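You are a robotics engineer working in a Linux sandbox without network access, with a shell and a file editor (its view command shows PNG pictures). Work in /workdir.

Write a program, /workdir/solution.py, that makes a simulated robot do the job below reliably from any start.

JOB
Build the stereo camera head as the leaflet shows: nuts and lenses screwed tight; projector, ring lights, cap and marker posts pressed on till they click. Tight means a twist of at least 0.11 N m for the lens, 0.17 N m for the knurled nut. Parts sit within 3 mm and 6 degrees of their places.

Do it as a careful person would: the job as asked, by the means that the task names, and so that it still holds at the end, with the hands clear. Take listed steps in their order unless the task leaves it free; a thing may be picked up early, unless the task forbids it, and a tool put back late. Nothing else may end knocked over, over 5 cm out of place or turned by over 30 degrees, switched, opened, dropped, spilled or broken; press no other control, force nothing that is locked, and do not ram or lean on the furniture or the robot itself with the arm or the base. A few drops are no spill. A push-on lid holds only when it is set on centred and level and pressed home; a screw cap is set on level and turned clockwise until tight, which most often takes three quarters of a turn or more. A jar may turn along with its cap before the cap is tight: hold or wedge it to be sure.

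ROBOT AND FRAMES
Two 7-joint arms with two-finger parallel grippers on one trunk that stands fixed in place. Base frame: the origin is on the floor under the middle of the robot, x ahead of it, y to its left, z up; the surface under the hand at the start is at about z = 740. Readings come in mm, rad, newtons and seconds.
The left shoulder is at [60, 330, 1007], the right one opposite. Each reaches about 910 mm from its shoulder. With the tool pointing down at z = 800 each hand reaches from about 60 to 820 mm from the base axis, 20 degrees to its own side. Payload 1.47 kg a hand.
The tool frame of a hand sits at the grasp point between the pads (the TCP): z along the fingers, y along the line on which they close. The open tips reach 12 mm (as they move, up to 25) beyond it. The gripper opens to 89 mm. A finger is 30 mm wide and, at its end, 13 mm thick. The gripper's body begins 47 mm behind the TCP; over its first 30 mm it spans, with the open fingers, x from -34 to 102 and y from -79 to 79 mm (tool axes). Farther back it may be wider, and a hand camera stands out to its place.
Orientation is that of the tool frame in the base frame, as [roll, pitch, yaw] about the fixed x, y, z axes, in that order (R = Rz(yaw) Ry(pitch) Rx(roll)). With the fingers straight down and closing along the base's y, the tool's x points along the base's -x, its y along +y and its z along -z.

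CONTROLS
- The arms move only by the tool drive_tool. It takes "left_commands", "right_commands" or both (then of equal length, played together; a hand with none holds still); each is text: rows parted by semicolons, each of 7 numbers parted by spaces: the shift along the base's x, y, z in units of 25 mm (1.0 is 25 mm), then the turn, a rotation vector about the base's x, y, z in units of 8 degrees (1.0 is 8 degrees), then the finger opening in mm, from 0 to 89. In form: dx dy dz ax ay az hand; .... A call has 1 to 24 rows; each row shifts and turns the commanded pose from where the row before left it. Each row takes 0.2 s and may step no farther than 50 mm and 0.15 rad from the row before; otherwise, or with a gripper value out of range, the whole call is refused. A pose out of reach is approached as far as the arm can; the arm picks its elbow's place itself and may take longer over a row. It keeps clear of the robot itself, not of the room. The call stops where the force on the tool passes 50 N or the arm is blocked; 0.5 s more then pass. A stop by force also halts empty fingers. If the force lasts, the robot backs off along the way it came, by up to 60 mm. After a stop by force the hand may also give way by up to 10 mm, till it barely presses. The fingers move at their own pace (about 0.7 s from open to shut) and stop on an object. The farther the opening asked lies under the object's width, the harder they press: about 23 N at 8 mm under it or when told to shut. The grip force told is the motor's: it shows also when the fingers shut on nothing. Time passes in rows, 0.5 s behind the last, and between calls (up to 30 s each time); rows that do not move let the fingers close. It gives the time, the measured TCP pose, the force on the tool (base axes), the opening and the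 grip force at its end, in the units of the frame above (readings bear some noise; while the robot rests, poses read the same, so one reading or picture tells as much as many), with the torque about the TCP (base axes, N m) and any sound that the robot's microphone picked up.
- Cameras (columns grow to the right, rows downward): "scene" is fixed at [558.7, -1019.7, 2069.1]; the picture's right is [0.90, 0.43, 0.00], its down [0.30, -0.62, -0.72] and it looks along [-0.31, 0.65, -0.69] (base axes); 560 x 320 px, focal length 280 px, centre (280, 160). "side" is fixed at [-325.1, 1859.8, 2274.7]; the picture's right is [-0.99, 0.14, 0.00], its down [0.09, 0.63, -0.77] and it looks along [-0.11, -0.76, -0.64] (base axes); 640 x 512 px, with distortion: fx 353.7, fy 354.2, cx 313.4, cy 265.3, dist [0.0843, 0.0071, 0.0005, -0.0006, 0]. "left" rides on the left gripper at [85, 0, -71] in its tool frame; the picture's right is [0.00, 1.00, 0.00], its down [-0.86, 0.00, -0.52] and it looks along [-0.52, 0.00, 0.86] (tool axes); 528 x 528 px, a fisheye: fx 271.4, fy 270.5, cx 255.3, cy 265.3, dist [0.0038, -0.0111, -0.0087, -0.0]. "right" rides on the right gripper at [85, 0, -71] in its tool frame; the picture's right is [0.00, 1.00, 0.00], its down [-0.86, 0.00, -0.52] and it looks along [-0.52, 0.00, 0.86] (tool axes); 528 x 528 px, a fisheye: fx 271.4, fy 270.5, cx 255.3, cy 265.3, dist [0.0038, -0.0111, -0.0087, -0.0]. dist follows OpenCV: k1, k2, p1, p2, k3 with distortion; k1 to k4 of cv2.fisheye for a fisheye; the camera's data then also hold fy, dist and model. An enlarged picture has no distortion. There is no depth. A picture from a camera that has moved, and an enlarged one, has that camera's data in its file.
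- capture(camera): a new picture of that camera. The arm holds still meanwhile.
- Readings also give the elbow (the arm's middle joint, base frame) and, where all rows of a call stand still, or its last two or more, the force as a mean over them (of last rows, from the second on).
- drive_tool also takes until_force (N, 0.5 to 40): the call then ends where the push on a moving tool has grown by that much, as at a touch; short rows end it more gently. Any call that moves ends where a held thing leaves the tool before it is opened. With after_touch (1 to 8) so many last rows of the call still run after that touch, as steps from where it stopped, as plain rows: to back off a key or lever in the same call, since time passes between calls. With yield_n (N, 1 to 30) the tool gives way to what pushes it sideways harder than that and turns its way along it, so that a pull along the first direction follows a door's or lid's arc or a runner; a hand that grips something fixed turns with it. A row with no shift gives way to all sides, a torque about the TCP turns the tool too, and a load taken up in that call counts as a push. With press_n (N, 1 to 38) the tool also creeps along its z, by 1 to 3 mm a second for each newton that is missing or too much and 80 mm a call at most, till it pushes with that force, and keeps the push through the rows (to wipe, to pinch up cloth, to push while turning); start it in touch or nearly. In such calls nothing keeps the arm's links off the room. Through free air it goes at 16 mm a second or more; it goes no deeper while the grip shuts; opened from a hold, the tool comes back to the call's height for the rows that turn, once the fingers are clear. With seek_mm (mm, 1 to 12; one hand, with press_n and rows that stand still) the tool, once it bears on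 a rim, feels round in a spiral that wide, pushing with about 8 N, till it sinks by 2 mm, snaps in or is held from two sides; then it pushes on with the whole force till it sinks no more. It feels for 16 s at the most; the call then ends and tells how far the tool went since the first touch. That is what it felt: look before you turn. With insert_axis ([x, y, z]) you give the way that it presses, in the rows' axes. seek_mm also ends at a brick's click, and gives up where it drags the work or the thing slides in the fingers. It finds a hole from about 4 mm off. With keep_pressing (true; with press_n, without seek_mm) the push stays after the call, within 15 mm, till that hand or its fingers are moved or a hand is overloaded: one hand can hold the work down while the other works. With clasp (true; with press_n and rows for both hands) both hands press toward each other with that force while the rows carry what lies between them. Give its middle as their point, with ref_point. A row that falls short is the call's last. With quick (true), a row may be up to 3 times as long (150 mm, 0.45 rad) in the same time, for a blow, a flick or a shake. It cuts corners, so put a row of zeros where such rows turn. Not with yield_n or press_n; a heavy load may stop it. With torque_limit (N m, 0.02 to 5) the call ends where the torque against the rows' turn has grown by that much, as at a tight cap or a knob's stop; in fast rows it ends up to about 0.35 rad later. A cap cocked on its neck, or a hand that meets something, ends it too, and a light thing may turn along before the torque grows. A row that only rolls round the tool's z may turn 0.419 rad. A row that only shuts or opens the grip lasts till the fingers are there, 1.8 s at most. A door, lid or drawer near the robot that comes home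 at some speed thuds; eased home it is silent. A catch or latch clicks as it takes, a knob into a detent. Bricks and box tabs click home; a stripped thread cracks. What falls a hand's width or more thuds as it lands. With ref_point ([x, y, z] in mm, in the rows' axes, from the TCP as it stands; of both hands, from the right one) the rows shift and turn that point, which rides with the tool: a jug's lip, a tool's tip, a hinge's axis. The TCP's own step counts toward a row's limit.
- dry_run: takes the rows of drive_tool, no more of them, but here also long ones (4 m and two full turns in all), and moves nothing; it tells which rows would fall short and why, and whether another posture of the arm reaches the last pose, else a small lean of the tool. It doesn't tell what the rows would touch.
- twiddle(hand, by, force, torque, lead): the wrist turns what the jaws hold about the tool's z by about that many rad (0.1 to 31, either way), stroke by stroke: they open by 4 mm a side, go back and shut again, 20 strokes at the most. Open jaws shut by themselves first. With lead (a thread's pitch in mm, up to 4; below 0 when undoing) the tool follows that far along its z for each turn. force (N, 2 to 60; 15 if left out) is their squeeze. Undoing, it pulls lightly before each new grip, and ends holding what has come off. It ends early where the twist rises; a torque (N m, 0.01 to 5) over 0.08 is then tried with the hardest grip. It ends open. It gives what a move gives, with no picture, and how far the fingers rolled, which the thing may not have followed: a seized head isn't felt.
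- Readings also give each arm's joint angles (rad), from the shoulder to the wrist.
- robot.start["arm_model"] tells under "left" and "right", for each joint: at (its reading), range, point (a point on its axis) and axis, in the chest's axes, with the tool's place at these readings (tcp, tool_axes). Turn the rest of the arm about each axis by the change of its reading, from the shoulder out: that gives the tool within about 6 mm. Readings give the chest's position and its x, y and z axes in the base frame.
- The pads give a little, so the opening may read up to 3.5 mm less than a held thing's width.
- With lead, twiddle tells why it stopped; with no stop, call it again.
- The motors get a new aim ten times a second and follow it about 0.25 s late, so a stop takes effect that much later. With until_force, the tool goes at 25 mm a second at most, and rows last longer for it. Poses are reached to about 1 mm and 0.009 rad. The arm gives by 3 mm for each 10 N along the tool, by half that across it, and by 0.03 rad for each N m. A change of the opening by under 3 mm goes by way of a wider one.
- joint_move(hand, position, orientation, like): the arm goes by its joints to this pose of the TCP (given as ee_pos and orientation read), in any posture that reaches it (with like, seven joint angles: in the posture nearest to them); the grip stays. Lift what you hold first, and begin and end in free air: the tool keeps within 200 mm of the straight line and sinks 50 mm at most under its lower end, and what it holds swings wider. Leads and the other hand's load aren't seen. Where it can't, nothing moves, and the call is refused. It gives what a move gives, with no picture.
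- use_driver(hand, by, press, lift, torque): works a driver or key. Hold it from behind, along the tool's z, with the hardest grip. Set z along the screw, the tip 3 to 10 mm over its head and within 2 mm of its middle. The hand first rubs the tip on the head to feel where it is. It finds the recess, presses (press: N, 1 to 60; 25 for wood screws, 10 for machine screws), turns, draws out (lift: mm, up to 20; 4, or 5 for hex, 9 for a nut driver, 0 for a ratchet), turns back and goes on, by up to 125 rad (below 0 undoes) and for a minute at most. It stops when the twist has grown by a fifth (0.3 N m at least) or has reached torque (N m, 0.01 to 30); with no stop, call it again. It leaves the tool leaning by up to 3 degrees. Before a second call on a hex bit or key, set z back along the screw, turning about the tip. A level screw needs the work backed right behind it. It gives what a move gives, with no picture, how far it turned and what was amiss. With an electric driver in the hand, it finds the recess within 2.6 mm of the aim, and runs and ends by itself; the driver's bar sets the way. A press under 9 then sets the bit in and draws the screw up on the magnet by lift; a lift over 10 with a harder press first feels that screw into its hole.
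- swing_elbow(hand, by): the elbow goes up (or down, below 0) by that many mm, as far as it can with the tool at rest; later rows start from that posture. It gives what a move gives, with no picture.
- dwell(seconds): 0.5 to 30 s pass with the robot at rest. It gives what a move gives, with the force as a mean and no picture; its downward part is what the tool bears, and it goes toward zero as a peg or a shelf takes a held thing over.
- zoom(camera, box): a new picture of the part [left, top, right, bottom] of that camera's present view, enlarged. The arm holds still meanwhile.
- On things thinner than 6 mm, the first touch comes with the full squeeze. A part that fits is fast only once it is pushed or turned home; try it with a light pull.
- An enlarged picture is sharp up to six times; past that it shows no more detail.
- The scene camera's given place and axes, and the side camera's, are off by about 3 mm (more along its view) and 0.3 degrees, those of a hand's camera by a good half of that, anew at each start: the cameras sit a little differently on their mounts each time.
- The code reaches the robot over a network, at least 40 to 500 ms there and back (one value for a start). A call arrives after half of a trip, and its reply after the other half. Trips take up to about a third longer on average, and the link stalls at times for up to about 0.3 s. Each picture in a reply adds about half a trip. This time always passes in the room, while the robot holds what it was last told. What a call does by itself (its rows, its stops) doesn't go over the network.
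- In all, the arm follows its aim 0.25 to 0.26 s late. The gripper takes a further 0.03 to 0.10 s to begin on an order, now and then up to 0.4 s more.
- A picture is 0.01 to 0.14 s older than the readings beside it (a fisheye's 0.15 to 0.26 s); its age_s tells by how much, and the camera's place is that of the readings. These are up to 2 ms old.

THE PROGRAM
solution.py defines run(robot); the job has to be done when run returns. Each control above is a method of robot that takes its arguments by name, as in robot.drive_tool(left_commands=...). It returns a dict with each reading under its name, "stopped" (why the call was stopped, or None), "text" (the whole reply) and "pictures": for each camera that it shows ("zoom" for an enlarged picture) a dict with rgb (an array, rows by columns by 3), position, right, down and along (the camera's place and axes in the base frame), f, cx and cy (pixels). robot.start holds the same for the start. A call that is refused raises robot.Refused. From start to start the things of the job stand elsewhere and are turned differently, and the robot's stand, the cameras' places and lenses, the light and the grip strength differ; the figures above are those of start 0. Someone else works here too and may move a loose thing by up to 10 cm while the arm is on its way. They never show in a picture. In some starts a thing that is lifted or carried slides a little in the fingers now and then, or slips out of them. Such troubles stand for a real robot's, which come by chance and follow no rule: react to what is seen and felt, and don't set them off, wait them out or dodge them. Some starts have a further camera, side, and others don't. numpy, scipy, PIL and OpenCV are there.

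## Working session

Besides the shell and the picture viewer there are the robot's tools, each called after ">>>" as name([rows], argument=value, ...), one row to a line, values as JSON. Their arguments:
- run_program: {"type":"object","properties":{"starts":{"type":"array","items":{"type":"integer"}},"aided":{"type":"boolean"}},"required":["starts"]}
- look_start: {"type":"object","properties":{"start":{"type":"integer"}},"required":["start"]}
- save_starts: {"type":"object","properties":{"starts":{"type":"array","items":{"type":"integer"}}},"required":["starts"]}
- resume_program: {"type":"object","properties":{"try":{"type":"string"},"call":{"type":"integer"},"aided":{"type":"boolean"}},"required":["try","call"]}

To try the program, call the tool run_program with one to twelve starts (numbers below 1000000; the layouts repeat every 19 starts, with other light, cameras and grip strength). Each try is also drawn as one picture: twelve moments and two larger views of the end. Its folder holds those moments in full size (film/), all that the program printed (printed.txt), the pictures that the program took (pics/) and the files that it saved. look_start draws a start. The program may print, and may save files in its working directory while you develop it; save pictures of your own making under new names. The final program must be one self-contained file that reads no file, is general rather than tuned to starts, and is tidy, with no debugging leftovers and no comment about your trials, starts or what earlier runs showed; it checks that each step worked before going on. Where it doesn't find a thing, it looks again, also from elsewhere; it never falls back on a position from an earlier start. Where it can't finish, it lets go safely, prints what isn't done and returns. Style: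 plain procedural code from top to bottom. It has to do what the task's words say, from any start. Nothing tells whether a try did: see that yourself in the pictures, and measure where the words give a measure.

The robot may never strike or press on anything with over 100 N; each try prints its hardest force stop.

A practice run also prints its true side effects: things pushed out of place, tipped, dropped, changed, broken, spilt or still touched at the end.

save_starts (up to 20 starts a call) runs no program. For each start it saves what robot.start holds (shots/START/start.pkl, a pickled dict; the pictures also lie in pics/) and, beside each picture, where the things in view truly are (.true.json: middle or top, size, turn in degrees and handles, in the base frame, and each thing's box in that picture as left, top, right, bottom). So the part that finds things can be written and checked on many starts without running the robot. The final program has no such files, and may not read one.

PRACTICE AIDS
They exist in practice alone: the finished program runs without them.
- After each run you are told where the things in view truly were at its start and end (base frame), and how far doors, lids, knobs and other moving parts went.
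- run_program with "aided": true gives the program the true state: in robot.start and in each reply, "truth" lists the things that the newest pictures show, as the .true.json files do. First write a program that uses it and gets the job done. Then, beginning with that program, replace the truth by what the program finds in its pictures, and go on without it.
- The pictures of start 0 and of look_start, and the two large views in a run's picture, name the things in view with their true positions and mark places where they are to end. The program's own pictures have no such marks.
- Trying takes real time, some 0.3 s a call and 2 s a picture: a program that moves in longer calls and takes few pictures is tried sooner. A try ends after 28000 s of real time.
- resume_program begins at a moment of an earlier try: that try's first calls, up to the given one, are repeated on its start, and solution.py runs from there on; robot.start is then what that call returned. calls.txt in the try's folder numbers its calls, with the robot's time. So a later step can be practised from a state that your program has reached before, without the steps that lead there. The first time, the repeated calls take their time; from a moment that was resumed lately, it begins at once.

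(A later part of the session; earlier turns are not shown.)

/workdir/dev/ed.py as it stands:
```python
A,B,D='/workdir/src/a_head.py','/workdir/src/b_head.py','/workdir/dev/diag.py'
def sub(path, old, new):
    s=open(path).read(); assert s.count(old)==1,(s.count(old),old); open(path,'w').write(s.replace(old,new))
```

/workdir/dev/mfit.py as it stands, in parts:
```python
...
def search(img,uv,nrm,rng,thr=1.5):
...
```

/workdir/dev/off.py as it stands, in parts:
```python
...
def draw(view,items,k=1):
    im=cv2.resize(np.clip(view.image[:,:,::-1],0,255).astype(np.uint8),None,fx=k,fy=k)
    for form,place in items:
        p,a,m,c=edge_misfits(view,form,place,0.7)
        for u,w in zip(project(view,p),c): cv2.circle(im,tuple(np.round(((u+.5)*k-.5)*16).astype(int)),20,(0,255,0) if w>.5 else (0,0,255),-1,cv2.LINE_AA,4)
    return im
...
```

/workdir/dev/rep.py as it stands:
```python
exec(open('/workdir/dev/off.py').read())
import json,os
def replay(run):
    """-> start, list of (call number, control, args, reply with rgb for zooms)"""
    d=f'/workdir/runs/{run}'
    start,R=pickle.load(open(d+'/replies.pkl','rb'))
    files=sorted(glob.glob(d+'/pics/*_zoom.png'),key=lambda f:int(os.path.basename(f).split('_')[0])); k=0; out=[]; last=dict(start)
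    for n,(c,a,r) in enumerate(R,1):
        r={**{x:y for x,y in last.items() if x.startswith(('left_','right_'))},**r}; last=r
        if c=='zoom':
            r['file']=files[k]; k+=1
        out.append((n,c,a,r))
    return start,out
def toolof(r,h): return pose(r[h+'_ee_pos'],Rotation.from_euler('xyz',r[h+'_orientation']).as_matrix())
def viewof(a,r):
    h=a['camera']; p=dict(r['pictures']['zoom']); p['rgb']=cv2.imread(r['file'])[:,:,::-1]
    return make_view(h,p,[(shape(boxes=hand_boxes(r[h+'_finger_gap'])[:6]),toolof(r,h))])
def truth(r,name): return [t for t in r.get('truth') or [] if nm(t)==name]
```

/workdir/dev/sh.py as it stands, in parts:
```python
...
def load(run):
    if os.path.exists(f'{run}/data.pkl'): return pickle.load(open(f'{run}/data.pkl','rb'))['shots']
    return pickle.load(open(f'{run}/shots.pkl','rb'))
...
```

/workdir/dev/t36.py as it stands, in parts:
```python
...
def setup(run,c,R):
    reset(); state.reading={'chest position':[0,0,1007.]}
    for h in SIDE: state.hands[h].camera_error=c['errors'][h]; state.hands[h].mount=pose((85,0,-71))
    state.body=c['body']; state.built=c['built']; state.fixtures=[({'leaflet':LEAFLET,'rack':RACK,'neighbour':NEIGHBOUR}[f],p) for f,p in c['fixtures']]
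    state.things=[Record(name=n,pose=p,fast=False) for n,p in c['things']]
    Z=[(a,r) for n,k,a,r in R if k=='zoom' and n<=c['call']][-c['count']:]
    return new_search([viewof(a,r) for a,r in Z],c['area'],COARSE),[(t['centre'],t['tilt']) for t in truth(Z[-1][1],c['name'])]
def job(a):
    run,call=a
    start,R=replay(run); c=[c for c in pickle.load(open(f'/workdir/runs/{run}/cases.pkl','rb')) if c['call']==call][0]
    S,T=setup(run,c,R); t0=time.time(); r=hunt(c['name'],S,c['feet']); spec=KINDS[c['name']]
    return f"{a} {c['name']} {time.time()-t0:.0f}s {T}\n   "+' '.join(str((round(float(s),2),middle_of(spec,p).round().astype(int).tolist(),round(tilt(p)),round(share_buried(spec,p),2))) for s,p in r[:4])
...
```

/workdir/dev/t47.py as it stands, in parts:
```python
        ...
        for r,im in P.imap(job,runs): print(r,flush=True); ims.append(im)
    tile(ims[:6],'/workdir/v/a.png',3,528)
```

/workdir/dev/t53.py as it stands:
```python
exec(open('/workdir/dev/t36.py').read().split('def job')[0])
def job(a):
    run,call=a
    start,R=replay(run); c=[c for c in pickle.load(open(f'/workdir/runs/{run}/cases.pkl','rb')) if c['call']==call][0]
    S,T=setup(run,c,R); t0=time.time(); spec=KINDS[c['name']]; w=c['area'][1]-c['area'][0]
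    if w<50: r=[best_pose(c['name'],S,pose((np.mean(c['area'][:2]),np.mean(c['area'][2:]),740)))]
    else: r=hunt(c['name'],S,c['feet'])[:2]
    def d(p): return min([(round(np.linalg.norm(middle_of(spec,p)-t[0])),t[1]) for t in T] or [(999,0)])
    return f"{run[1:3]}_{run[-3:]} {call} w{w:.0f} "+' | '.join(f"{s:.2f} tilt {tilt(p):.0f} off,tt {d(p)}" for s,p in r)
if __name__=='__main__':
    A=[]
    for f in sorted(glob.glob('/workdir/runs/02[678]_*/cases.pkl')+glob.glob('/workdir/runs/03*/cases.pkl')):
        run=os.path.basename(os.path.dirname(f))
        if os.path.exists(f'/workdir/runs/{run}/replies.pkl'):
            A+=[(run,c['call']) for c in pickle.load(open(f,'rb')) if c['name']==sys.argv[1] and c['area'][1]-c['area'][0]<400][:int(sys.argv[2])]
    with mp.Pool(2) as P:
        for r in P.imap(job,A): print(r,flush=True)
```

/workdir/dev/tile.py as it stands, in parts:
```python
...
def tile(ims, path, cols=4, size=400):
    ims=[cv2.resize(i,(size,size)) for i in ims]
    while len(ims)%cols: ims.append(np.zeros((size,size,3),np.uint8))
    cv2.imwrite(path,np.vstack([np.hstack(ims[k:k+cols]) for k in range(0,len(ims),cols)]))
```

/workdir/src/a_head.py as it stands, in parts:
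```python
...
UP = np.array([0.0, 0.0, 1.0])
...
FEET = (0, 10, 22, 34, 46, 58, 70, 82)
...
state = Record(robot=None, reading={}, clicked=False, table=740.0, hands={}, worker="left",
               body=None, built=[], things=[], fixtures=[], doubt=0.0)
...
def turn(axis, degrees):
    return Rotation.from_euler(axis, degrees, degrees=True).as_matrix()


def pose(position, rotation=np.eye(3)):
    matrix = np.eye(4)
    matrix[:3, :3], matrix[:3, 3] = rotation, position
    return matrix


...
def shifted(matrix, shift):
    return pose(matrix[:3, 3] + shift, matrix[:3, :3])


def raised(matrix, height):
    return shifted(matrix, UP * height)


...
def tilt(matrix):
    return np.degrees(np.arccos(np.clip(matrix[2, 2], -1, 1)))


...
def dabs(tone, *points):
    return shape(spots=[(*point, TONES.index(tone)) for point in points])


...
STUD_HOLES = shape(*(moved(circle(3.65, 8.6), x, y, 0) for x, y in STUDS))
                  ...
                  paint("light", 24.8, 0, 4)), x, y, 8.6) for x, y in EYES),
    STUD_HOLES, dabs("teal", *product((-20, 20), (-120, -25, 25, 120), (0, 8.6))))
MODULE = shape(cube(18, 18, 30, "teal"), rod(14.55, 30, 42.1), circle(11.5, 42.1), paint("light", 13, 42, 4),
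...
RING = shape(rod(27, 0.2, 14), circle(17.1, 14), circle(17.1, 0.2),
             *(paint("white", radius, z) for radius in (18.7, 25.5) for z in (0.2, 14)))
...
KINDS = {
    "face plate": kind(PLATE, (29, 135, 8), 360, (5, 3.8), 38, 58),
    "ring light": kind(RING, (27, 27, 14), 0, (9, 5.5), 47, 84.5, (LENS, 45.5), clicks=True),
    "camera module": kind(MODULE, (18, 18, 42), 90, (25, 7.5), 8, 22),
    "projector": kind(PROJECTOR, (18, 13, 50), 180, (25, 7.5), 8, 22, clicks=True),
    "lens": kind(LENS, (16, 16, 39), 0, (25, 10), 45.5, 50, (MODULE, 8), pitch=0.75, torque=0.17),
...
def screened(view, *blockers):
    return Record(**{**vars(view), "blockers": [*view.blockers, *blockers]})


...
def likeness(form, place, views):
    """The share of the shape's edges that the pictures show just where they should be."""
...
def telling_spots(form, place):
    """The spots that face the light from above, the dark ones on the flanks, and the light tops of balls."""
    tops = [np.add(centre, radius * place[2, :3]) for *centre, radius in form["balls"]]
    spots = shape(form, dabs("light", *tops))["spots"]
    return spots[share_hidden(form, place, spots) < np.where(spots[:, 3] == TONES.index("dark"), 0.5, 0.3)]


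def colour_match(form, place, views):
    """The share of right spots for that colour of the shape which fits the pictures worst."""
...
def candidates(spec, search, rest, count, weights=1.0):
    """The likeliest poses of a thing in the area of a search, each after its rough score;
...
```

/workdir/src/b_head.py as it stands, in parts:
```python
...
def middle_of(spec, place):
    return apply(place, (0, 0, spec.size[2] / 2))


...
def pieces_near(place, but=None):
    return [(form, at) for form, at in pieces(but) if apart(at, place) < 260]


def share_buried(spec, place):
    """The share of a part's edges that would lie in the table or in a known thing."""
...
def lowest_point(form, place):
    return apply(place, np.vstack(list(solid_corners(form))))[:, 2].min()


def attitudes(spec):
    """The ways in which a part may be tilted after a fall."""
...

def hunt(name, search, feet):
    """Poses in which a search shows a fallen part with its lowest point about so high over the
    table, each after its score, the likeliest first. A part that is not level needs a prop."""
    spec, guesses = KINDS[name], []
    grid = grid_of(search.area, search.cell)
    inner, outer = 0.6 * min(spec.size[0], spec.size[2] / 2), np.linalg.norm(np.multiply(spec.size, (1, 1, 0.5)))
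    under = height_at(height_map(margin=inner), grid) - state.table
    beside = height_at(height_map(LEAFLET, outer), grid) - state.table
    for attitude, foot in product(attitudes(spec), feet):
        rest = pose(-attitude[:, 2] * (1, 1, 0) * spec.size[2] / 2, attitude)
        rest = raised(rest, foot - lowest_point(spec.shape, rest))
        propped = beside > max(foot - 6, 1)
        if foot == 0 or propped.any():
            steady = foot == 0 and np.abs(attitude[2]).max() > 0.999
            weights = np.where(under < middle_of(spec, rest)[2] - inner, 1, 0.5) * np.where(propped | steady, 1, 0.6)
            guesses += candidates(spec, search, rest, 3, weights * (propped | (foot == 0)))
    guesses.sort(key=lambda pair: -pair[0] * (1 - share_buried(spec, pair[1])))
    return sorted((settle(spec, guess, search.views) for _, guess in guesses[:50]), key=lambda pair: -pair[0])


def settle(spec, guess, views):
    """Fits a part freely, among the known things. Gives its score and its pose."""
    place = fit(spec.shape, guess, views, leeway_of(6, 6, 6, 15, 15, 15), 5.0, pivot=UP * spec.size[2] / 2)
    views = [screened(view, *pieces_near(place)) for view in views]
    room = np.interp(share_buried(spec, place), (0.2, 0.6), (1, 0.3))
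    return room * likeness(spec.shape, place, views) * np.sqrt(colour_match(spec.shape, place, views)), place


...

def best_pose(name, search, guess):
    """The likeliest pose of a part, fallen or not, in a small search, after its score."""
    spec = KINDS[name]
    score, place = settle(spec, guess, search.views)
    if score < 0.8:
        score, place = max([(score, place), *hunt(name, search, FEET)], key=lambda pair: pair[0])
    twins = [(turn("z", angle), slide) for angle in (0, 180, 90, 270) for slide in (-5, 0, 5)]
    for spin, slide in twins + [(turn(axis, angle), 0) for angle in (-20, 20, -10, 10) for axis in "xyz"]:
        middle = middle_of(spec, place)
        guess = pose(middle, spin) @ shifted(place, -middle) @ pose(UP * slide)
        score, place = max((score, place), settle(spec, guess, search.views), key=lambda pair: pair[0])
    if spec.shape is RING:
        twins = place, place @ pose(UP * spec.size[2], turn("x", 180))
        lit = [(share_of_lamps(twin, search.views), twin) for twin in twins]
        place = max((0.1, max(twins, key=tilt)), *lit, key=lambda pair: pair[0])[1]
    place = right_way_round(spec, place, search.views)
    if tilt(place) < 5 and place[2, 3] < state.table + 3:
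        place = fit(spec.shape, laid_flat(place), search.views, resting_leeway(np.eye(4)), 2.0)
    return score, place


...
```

```bash
cd /workdir; export OMP_NUM_THREADS=1 OPENBLAS_NUM_THREADS=1; cat > /tmp/e1.py <<'E'
exec(open('/workdir/dev/ed.py').read())
sub(B,'''def hunt(name, search, feet):''','''def lying(spec, attitude, foot):
    """The pose of a part with this attitude, with its middle over the origin and its lowest point so high."""
    place = pose(-attitude[:, 2] * (1, 1, 0) * spec.size[2] / 2, attitude)
    return raised(place, foot - lowest_point(spec.shape, place))


def is_steady(attitude):
    return np.abs(attitude[2]).max() > 0.999


def hunt(name, search, feet):''')
sub(B,'''        rest = pose(-attitude[:, 2] * (1, 1, 0) * spec.size[2] / 2, attitude)
        rest = raised(rest, foot - lowest_point(spec.shape, rest))
        propped = beside > max(foot - 6, 1)
        if foot == 0 or propped.any():
            steady = foot == 0 and np.abs(attitude[2]).max() > 0.999
''','''        rest, propped = lying(spec, attitude, foot), beside > max(foot - 6, 1)
        if foot == 0 or propped.any():
            steady = foot == 0 and is_steady(attitude)
''')
sub(B,'''    twins = [(turn("z", angle), slide)''','''    if score < 0.7:
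        under = middle_of(spec, place) * (1, 1, 0)
        for attitude, yaw in product(filter(is_steady, attitudes(spec)), range(0, 360, 30)):
            guess = shifted(lying(spec, turn("z", yaw) @ attitude, state.table), under)
            score, place = max((score, place), settle(spec, guess, search.views), key=lambda pair: pair[0])
    twins = [(turn("z", angle), slide)''')
E
python3 /tmp/e1.py; time python3 dev/t53.py nut 8 > /tmp/after.txt; paste -d'\n' /tmp/before.txt /tmp/after.txt | awk 'NR%2{a=$0;next}{sub(/^[^ ]* [^ ]* [^ ]* /,"");print a "   ==>   " $0}' | grep w40
```

```text
26_153 349 w40 0.31 tilt 66 off,tt (188, 41)   ==>   0.42 tilt 105 off,tt (184, 41)
26_153 462 w40 0.79 tilt 0 off,tt (1, 0)   ==>   0.80 tilt 0 off,tt (1, 0)
26_157 542 w40 0.77 tilt 0 off,tt (1, 0)   ==>   0.77 tilt 0 off,tt (1, 0)
26_157 698 w40 0.75 tilt 0 off,tt (1, 0)   ==>   0.75 tilt 0 off,tt (1, 0)
26_162 576 w40 0.80 tilt 0 off,tt (1, 0)   ==>   0.80 tilt 0 off,tt (1, 0)
26_162 651 w40 0.74 tilt 0 off,tt (1, 0)   ==>   0.74 tilt 0 off,tt (1, 0)
27_204 202 w40 0.33 tilt 114 off,tt (206, 0)   ==>   0.34 tilt 114 off,tt (215, 0)
27_204 215 w40 0.25 tilt 116 off,tt (354, 0)   ==>   0.23 tilt 98 off,tt (361, 0)
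27_204 222 w40 0.26 tilt 100 off,tt (355, 0)   ==>   0.28 tilt 107 off,tt (353, 0)
27_204 229 w40 0.26 tilt 90 off,tt (356, 0)   ==>   0.25 tilt 105 off,tt (362, 0)
27_204 237 w40 0.32 tilt 16 off,tt (283, 0)   ==>   0.33 tilt 83 off,tt (291, 0)
27_204 243 w40 0.42 tilt 78 off,tt (422, 0)   ==>   0.35 tilt 90 off,tt (411, 0)
27_204 250 w40 0.24 tilt 71 off,tt (284, 0)   ==>   0.23 tilt 71 off,tt (284, 0)
27_205 142 w40 0.67 tilt 0 off,tt (1, 0)   ==>   0.67 tilt 0 off,tt (1, 0)
28_245 159 w40 0.71 tilt 0 off,tt (1, 0)   ==>   0.71 tilt 0 off,tt (1, 0)
31_198 168 w40 0.32 tilt 114 off,tt (153, 90)   ==>   0.35 tilt 106 off,tt (140, 90)
31_198 185 w40 0.50 tilt 35 off,tt (2, 90)   ==>   0.72 tilt 91 off,tt (2, 90)
31_198 192 w40 0.29 tilt 62 off,tt (137, 90)   ==>   0.27 tilt 62 off,tt (136, 90)
31_198 199 w40 0.28 tilt 98 off,tt (80, 90)   ==>   0.32 tilt 74 off,tt (80, 90)
31_198 206 w40 0.22 tilt 70 off,tt (209, 0)   ==>   0.14 tilt 90 off,tt (224, 0)
31_198 214 w40 0.22 tilt 90 off,tt (337, 90)   ==>   0.25 tilt 96 off,tt (337, 90)
31_198 221 w40 0.40 tilt 77 off,tt (449, 90)   ==>   0.33 tilt 89 off,tt (440, 90)
31_199 147 w40 0.76 tilt 0 off,tt (1, 0)   ==>   0.76 tilt 0 off,tt (1, 0)
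31_245 217 w40 0.74 tilt 0 off,tt (1, 0)   ==>   0.74 tilt 0 off,tt (1, 0)
real	1m42.371s
user	3m20.318s
sys	0m0.323s
```

```bash
cd /workdir; export OMP_NUM_THREADS=1 OPENBLAS_NUM_THREADS=1; cat > /tmp/e1.py <<'E'
exec(open('/workdir/dev/ed.py').read())
sub(B,'''    twins = [(turn("z", angle), slide) for angle in (0, 180, 90, 270) for slide in (-5, 0, 5)]
    for spin, slide in twins + [(turn(axis, angle), 0) for angle in (-20, 20, -10, 10) for axis in "xyz"]:
        middle = middle_of(spec, place)
        guess = pose(middle, spin) @ shifted(place, -middle) @ pose(UP * slide)
''','''    mix_ups = product(("z",), (0, 180, 90, 270), (0, -0.13, 0.13, -0.28, 0.28))
    for axis, angle, slide in (*mix_ups, *product("xyz", (-20, 20, -10, 10), (0,))):
        middle = middle_of(spec, place)
        guess = pose(middle, turn(axis, angle)) @ shifted(place, -middle) @ pose(UP * slide * spec.size[2])
''')
E
python3 /tmp/e1.py; sed -i "s/and c\['area'\]\[1\]-c\['area'\]\[0\]<400/and c['area'][1]-c['area'][0]<int(sys.argv[3])/" dev/t53.py; for k in "marker post" lens cap "ring light" "camera module" projector "face plate"; do echo "-- $k"; python3 dev/t53.py "$k" 4 50 | cut -d' ' -f1,2,4,6,8,9 | tr '\n' ';'; echo; done
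```

```text
-- marker post
26_157 1315 0.60 99 (1, 97);26_157 1335 0.73 88 (1, 88);26_157 1368 0.71 88 (0, 88);26_157 1406 0.71 88 (0, 88);27_199 488 0.68 81 (1, 81);27_199 495 0.65 82 (0, 81);27_199 502 0.70 81 (0, 81);27_199 515 0.61 88 (2, 88);28_215 501 0.68 90 (1, 90);31_210 491 0.67 88 (1, 88);31_210 503 0.71 88 (1, 88);31_210 515 0.70 88 (1, 88);31_210 558 0.70 88 (1, 88);
-- lens
26_157 71 0.65 91 (1, 91);26_157 157 0.62 90 (1, 90);26_157 172 0.68 91 (1, 91);26_157 248 0.59 90 (1, 90);28_210 286 0.71 88 (1, 90);28_210 293 0.17 171 (196, 90);28_210 300 0.16 158 (196, 90);28_210 307 0.73 89 (1, 90);28_220 318 0.70 90 (1, 90);28_220 337 0.81 0 (1, 0);31_199 276 0.81 0 (1, 0);31_215 240 0.70 0 (1, 0);
-- cap
28_245 378 0.26 45 (760, 180);28_245 385 0.22 122 (763, 180);28_245 392 0.37 82 (987, 180);28_245 400 0.30 48 (1040, 180);
-- ring light

-- camera module
26_153 154 0.76 0 (0, 0);26_153 214 0.41 171 (11, 90);26_153 235 0.74 0 (1, 0);26_154 136 0.60 90 (1, 90);26_154 169 0.54 90 (1, 90);26_154 189 0.68 0 (0, 0);26_154 241 0.69 0 (1, 0);26_157 143 0.69 0 (0, 0);26_157 234 0.68 0 (1, 0);26_157 293 0.57 1 (1, 0);26_157 364 0.63 41 (2, 41);26_162 172 0.74 47 (1, 47);26_162 192 0.74 0 (0, 0);26_162 252 0.74 90 (1, 90);26_162 275 0.76 0 (0, 0);27_197 98 0.77 0 (1, 0);27_198 98 0.69 0 (1, 0);27_198 128 0.72 0 (2, 0);28_210 79 0.76 0 (0, 0);28_220 107 0.71 0 (1, 0);30_237 102 0.58 0 (1, 0);30_237 136 0.71 0 (2, 0);
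-- projector
26_154 73 0.69 0 (2, 0);26_157 64 0.76 0 (1, 0);26_157 93 0.72 0 (1, 0);26_162 70 0.76 91 (1, 90);26_162 81 0.76 91 (1, 90);26_162 92 0.77 90 (1, 90);26_162 113 0.79 0 (0, 0);27_195 64 0.78 0 (1, 0);27_199 72 0.68 0 (1, 0);28_215 79 0.77 91 (1, 90);28_215 89 0.00 6 (45, 90);28_215 137 0.78 0 (1, 0);28_228 57 0.79 0 (0, 0);
-- face plate
26_154 304 0.35 84 (100, 31);26_154 332 0.43 91 (163, 31);26_154 339 0.62 91 (145, 31);26_154 370 0.47 96 (149, 31);
```

```bash
cd /workdir; export OMP_NUM_THREADS=1 OPENBLAS_NUM_THREADS=1; cat > dev/t52.py <<'E'
exec(open('/workdir/dev/t36.py').read().split('def job')[0])
ims=[]
for arg in sys.argv[1:]:
    run,call=arg.split(':'); call=int(call)
    start,R=replay(run); C=pickle.load(open(f'/workdir/runs/{run}/cases.pkl','rb'))
    c=[c for c in C if c['call']==call][0]
    S,T=setup(run,c,R); spec=KINDS[c['name']]
    s,p=best_pose(c['name'],S,pose((np.mean(c['area'][:2]),np.mean(c['area'][2:]),740)))
    V=[screened(v,*pieces_near(p)) for v in S.views]
    print(call,T,round(s,2),middle_of(spec,p),round(tilt(p)),p[:3,2],'like',[round(float(likeness(spec.shape,p,[v])),2) for v in V],'col',colour_match(spec.shape,p,V),'bur',share_buried(spec,p),'low',lowest_point(spec.shape,p))
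    for v in V: ims.append(draw(v,[(spec.shape,p)],1))
tile(ims,'/workdir/v/a.png',3,500)
E
python3 dev/t52.py 026_start154:339 026_start153:214 028_start215:89
```

```text
339 [([589.0, -99.0, 780.0], 31)] 0.62 [ 731.36 -116.85  761.27] 91 [ 1.   -0.04 -0.02] like [0.24, 0.91, 0.07] col 0.6 bur 0.08651399491094147 low 726.3363301325385
214 [([650.0, 51.0, 758.0], 90), ([545.0, -73.0, 769.0], 0)] 0.41 [660.52  54.79 756.34] 171 [ 0.08  0.14 -0.99] like [0.41, 0.43, 0.32] col 0.94226104 bur 0.17289719626168223 low 733.1920563227178
89 [([700.0, 325.0, 753.0], 90)] 0.0 [656.11 321.89 761.38] 6 [ 0.1  -0.05  0.99] like [0.02, 0.01, 0.01] col 0.0 bur 0.07291666666666667 low 734.4356702992401
```

View /workdir/v/a.png

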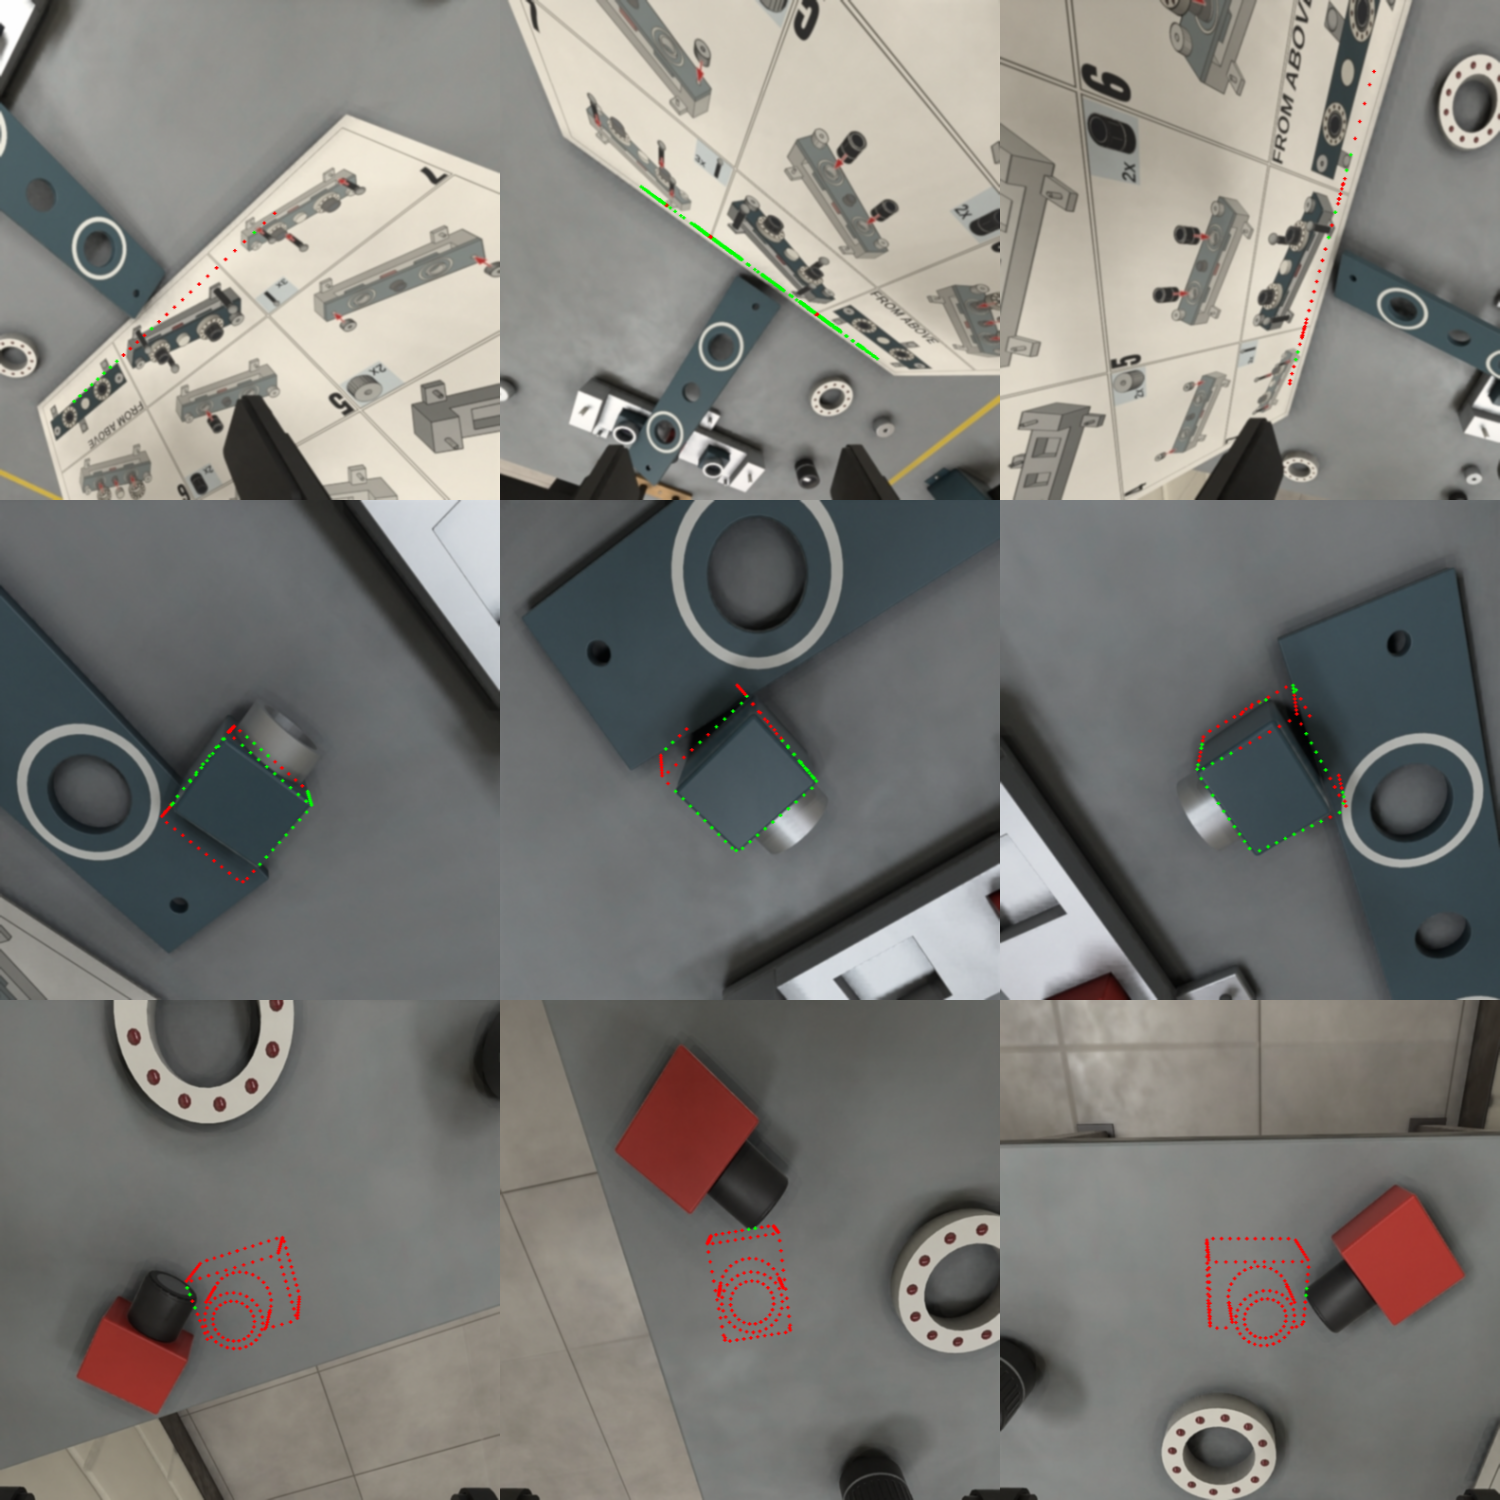

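```bash
cd /workdir; export OMP_NUM_THREADS=1 OPENBLAS_NUM_THREADS=1; cat > /tmp/e1.py <<'E'
exec(open('/workdir/dev/ed.py').read())
sub(A,'''    STUD_HOLES, dabs("teal", *product((-20, 20), (-120, -25, 25, 120), (0, 8.6))))''','''    STUD_HOLES, dabs("teal", *product((-20, 20), (-120, -25, 25, 120), (0, 8.6))),
    dabs("teal", *product((-29, 29), (-100, 0, 100), (4.3,))))''')
E
python3 /tmp/e1.py; cat > /tmp/t.py <<'E'
exec(open('/workdir/dev/t36.py').read().split('def job')[0])
run='026_start153'; call=214
start,R=replay(run); C=pickle.load(open(f'/workdir/runs/{run}/cases.pkl','rb'))
c=[c for c in C if c['call']==call][0]
S,T=setup(run,c,R); spec=KINDS[c['name']]; print(c['area'],T)
out=[]
for yaw in range(0,360,15):
    g=shifted(lying(spec,turn('z',yaw)@turn('y',90),740),(650,51,0)); out.append(settle(spec,g,S.views))
s,p=max(out,key=lambda x:x[0]); V=[screened(v,*pieces_near(p)) for v in S.views]
print(s,middle_of(spec,p),p[:3,2],[round(float(likeness(spec.shape,p,[v])),2) for v in V],colour_match(spec.shape,p,V),share_buried(spec,p))
print(telling_spots(spec.shape,p))
print([(round(s,2),middle_of(spec,q)) for s,q in candidates(spec,S,lying(spec,turn('y',90),0),3)])
print([(round(s,2),middle_of(spec,q),round(tilt(q))) for s,q in hunt(c['name'],S,FEET)[:5]])
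tile([draw(v,[(spec.shape,p)],1) for v in V],'/workdir/v/a.png',3,500)
E
python3 /tmp/t.py; grep -a "^ 214" runs/026_start153/log.txt | cut -c1-200; python3 dev/t53.py "face plate" 4 50
```

```text
[631. 671.  32.  72.] [([650.0, 51.0, 758.0], 90), ([545.0, -73.0, 769.0], 0)]
0.6643191271041959 [650.28  51.62 758.8 ] [-0.99 -0.13  0.  ] [0.66, 0.67, 0.62] 0.95066386 0.0
[[-17.75 -10.65   6.     3.  ]
 [-17.75 -10.65  24.     3.  ]
 [-17.75  10.65   6.     3.  ]
 [-17.75  10.65  24.     3.  ]]
[(np.float32(0.49), array([661.  ,  52.  , 757.75])), (np.float32(0.14), array([656.  ,  32.  , 757.75])), (np.float32(0.09), array([658.5 ,  69.5 , 757.75]))]
[(np.float64(0.4), array([662.07,  53.22, 758.8 ]), 91), (np.float64(0.4), array([662.06,  53.22, 758.81]), 91), (np.float64(0.38), array([646.36,  50.8 , 759.18]), 76), (np.float64(0.32), array([647.25,  49.43, 761.49]), 76), (np.float64(0.32), array([659.73,  53.12, 754.88]), 177)]
 214   599   examined camera module 0.66 [650.3  51.6 758.8] tilt 90 true-est [-0.3 -0.6 -0.8] yaw 68.0 tilt 90 cpu 8
 214   599 stock [('face', [696, -48], 0), ('ring', [696, -261], 0), ('ring', [465, 246], 0), ('lens', [619, 256], 0), ('lens', [568, -413], 0), ('mark', [410, -10], 0), ('mark', [410, -70], 0), ('mar
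 214   599 plan ('left', 86, (0.0, -67.5, 0.0, 1.0), 'tilt', 90, 20, 'at', array([671.1,  54.4, 758.8]), 'yaw', -172, '->', 180, 52, 52)
26_154 304 w40 0.22 tilt 7 off,tt (120, 31)
26_154 332 w40 0.25 tilt 80 off,tt (169, 31)
26_154 339 w40 0.29 tilt 85 off,tt (140, 31)
26_154 370 w40 0.35 tilt 82 off,tt (126, 31)
```

```bash
cd /workdir; export OMP_NUM_THREADS=1 OPENBLAS_NUM_THREADS=1; cat > /tmp/e1.py <<'E'
exec(open('/workdir/dev/ed.py').read())
s=open(B).read()
i=s.index('def best_pose('); j=s.index('    if spec.shape is RING:')
s=s[:i]+'''def look_alikes(spec, place):
    """Poses that are easily mixed up with this one: turned round, slid along, tilted a little, or resting otherwise."""
    middle, slides = middle_of(spec, place), np.multiply((0, -0.13, 0.13, -0.28, 0.28), spec.size[2])
    for axis, angle, slide in *product("z", (0, 90, 180, 270), slides), *product("xyz", (-20, -10, 10, 20), (0,)):
        yield pose(middle, turn(axis, angle)) @ shifted(place, -middle) @ pose(UP * slide)
    for attitude, yaw in product(filter(is_steady, attitudes(spec)), range(0, 360, 30)):
        yield shifted(lying(spec, turn("z", yaw) @ attitude, state.table), middle * (1, 1, 0))


def best_pose(name, search, guess):
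    """The likeliest pose of a part, fallen or not, in a small search, after its score."""
    spec, last = KINDS[name], 0.0
    score, place = settle(spec, guess, search.views)
    if score < 0.8:
        score, place = max([(score, place), *hunt(name, search, FEET)], key=lambda pair: pair[0])
    while last + 0.03 < score < 0.8:
        last, others = score, [settle(spec, other, search.views) for other in look_alikes(spec, place)]
        score, place = max([(score, place), *others], key=lambda pair: pair[0])
'''+s[j:]
open(B,'w').write(s)
E
python3 /tmp/e1.py; time (for k in nut "marker post" lens "camera module" projector; do echo "-- $k"; python3 dev/t53.py "$k" 4 50 | cut -d' ' -f1,2,4,6,8,9 | tr '\n' ';'; echo; done)
```

```text
-- nut
26_153 349 0.42 105 (184, 41);26_153 462 0.79 0 (1, 0);26_157 542 0.77 0 (1, 0);26_157 698 0.76 0 (1, 0);26_162 576 0.80 0 (1, 0);26_162 651 0.74 0 (1, 0);27_204 202 0.34 114 (215, 0);27_204 215 0.23 99 (361, 0);27_204 222 0.25 107 (353, 0);27_204 229 0.24 108 (362, 0);27_205 142 0.69 0 (1, 0);28_245 159 0.71 0 (1, 0);31_198 168 0.35 105 (139, 90);31_198 185 0.72 91 (2, 90);31_198 192 0.27 62 (136, 90);31_198 199 0.34 73 (80, 90);31_199 147 0.77 0 (1, 0);31_245 217 0.74 0 (1, 0);
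-- marker post
26_157 1315 0.60 98 (1, 97);26_157 1335 0.73 88 (1, 88);26_157 1368 0.71 88 (0, 88);26_157 1406 0.71 88 (0, 88);27_199 488 0.68 81 (0, 81);27_199 495 0.65 82 (0, 81);27_199 502 0.70 81 (0, 81);27_199 515 0.61 88 (2, 88);28_215 501 0.68 90 (1, 90);31_210 491 0.67 88 (1, 88);31_210 503 0.71 88 (1, 88);31_210 515 0.70 88 (1, 88);31_210 558 0.70 88 (1, 88);
-- lens
26_157 71 0.65 91 (1, 91);26_157 157 0.61 90 (1, 90);26_157 172 0.67 91 (1, 91);26_157 248 0.59 88 (1, 90);28_210 286 0.71 88 (1, 90);28_210 293 0.17 171 (196, 90);28_210 300 0.17 168 (197, 90);28_210 307 0.73 89 (1, 90);28_220 318 0.70 89 (1, 90);28_220 337 0.80 0 (1, 0);31_199 276 0.80 0 (1, 0);31_215 240 0.70 0 (1, 0);
-- camera module
26_153 154 0.76 0 (0, 0);26_153 214 0.67 90 (1, 90);26_153 235 0.74 0 (1, 0);26_154 136 0.60 90 (1, 90);26_154 169 0.54 90 (1, 90);26_154 189 0.68 0 (0, 0);26_154 241 0.69 0 (1, 0);26_157 143 0.69 0 (0, 0);26_157 234 0.68 0 (1, 0);26_157 293 0.57 1 (1, 0);26_157 364 0.63 41 (2, 41);26_162 172 0.74 47 (1, 47);26_162 192 0.74 0 (0, 0);26_162 252 0.74 90 (1, 90);26_162 275 0.76 0 (0, 0);27_197 98 0.77 0 (1, 0);27_198 98 0.69 0 (1, 0);27_198 128 0.72 0 (2, 0);28_210 79 0.76 0 (0, 0);28_220 107 0.71 0 (1, 0);30_237 102 0.58 0 (1, 0);30_237 136 0.71 0 (2, 0);
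-- projector
26_154 73 0.69 0 (2, 0);26_157 64 0.76 0 (1, 0);26_157 93 0.71 0 (1, 0);26_162 70 0.76 91 (1, 90);26_162 81 0.77 91 (1, 90);26_162 92 0.77 91 (1, 90);26_162 113 0.79 0 (0, 0);27_195 64 0.78 0 (1, 0);27_199 72 0.68 0 (1, 0);28_215 79 0.77 91 (1, 90);28_215 89 0.00 6 (45, 90);28_215 137 0.78 0 (1, 0);28_228 57 0.79 0 (0, 0);
real	8m39.309s
user	16m36.806s
sys	0m1.669s
```

```bash
cd /workdir; export OMP_NUM_THREADS=1 OPENBLAS_NUM_THREADS=1; python3 dev/t53.py cap 30 50 | cut -d' ' -f1,2,4,6,8,9 | tr '\n' ';'; echo; python3 dev/t52.py 030_start237:102 026_start154:169 026_start157:293
```

```text
28_245 378 0.26 43 (760, 180);28_245 385 0.22 122 (763, 180);28_245 392 0.37 82 (987, 180);28_245 400 0.31 48 (1046, 180);28_245 409 0.42 66 (965, 180);28_245 439 0.47 75 (970, 180);28_245 446 0.41 100 (987, 180);28_245 479 0.57 71 (1003, 180);28_245 486 0.41 71 (1013, 180);28_245 495 0.41 67 (977, 180);28_245 502 0.41 86 (987, 180);28_245 509 0.40 82 (988, 180);28_245 516 0.41 65 (965, 180);28_245 545 0.43 71 (1023, 180);28_245 552 0.60 70 (1008, 180);28_245 559 0.69 71 (1023, 180);28_245 568 0.36 59 (977, 180);28_245 575 0.46 88 (968, 180);28_245 582 0.40 64 (965, 180);28_245 611 0.34 10 (1019, 180);28_245 618 0.40 71 (1012, 180);28_245 627 0.41 68 (977, 180);28_245 634 0.44 94 (986, 180);28_245 642 0.35 67 (996, 180);28_245 649 0.36 71 (1042, 180);
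102 [([782.0, 283.0, 761.0], 0), ([545.0, -24.0, 769.0], 0)] 0.58 [781.32 283.84 761.  ] 0 [-0.  0.  1.] like [0.37, 0.41, 0.36] col 0.886822 bur 0.0 low 740.2499998458694
169 [([362.0, 140.0, 761.0], 0), ([452.0, -363.0, 758.0], 90)] 0.54 [ 451.96 -362.79  758.83] 90 [-0.79 -0.61  0.  ] like [0.64, 0.48, 0.57] col 0.83358234 bur 0.0 low 740.855081269093
293 [([492.0, 150.0, 783.0], 0), ([495.0, 27.0, 769.0], 0)] 0.57 [492.37 150.67 783.54] 1 [0.01 0.01 1.  ] like [0.59, 0.59, 0.56] col 0.8711503 bur 0.0 low 762.570587889767
```

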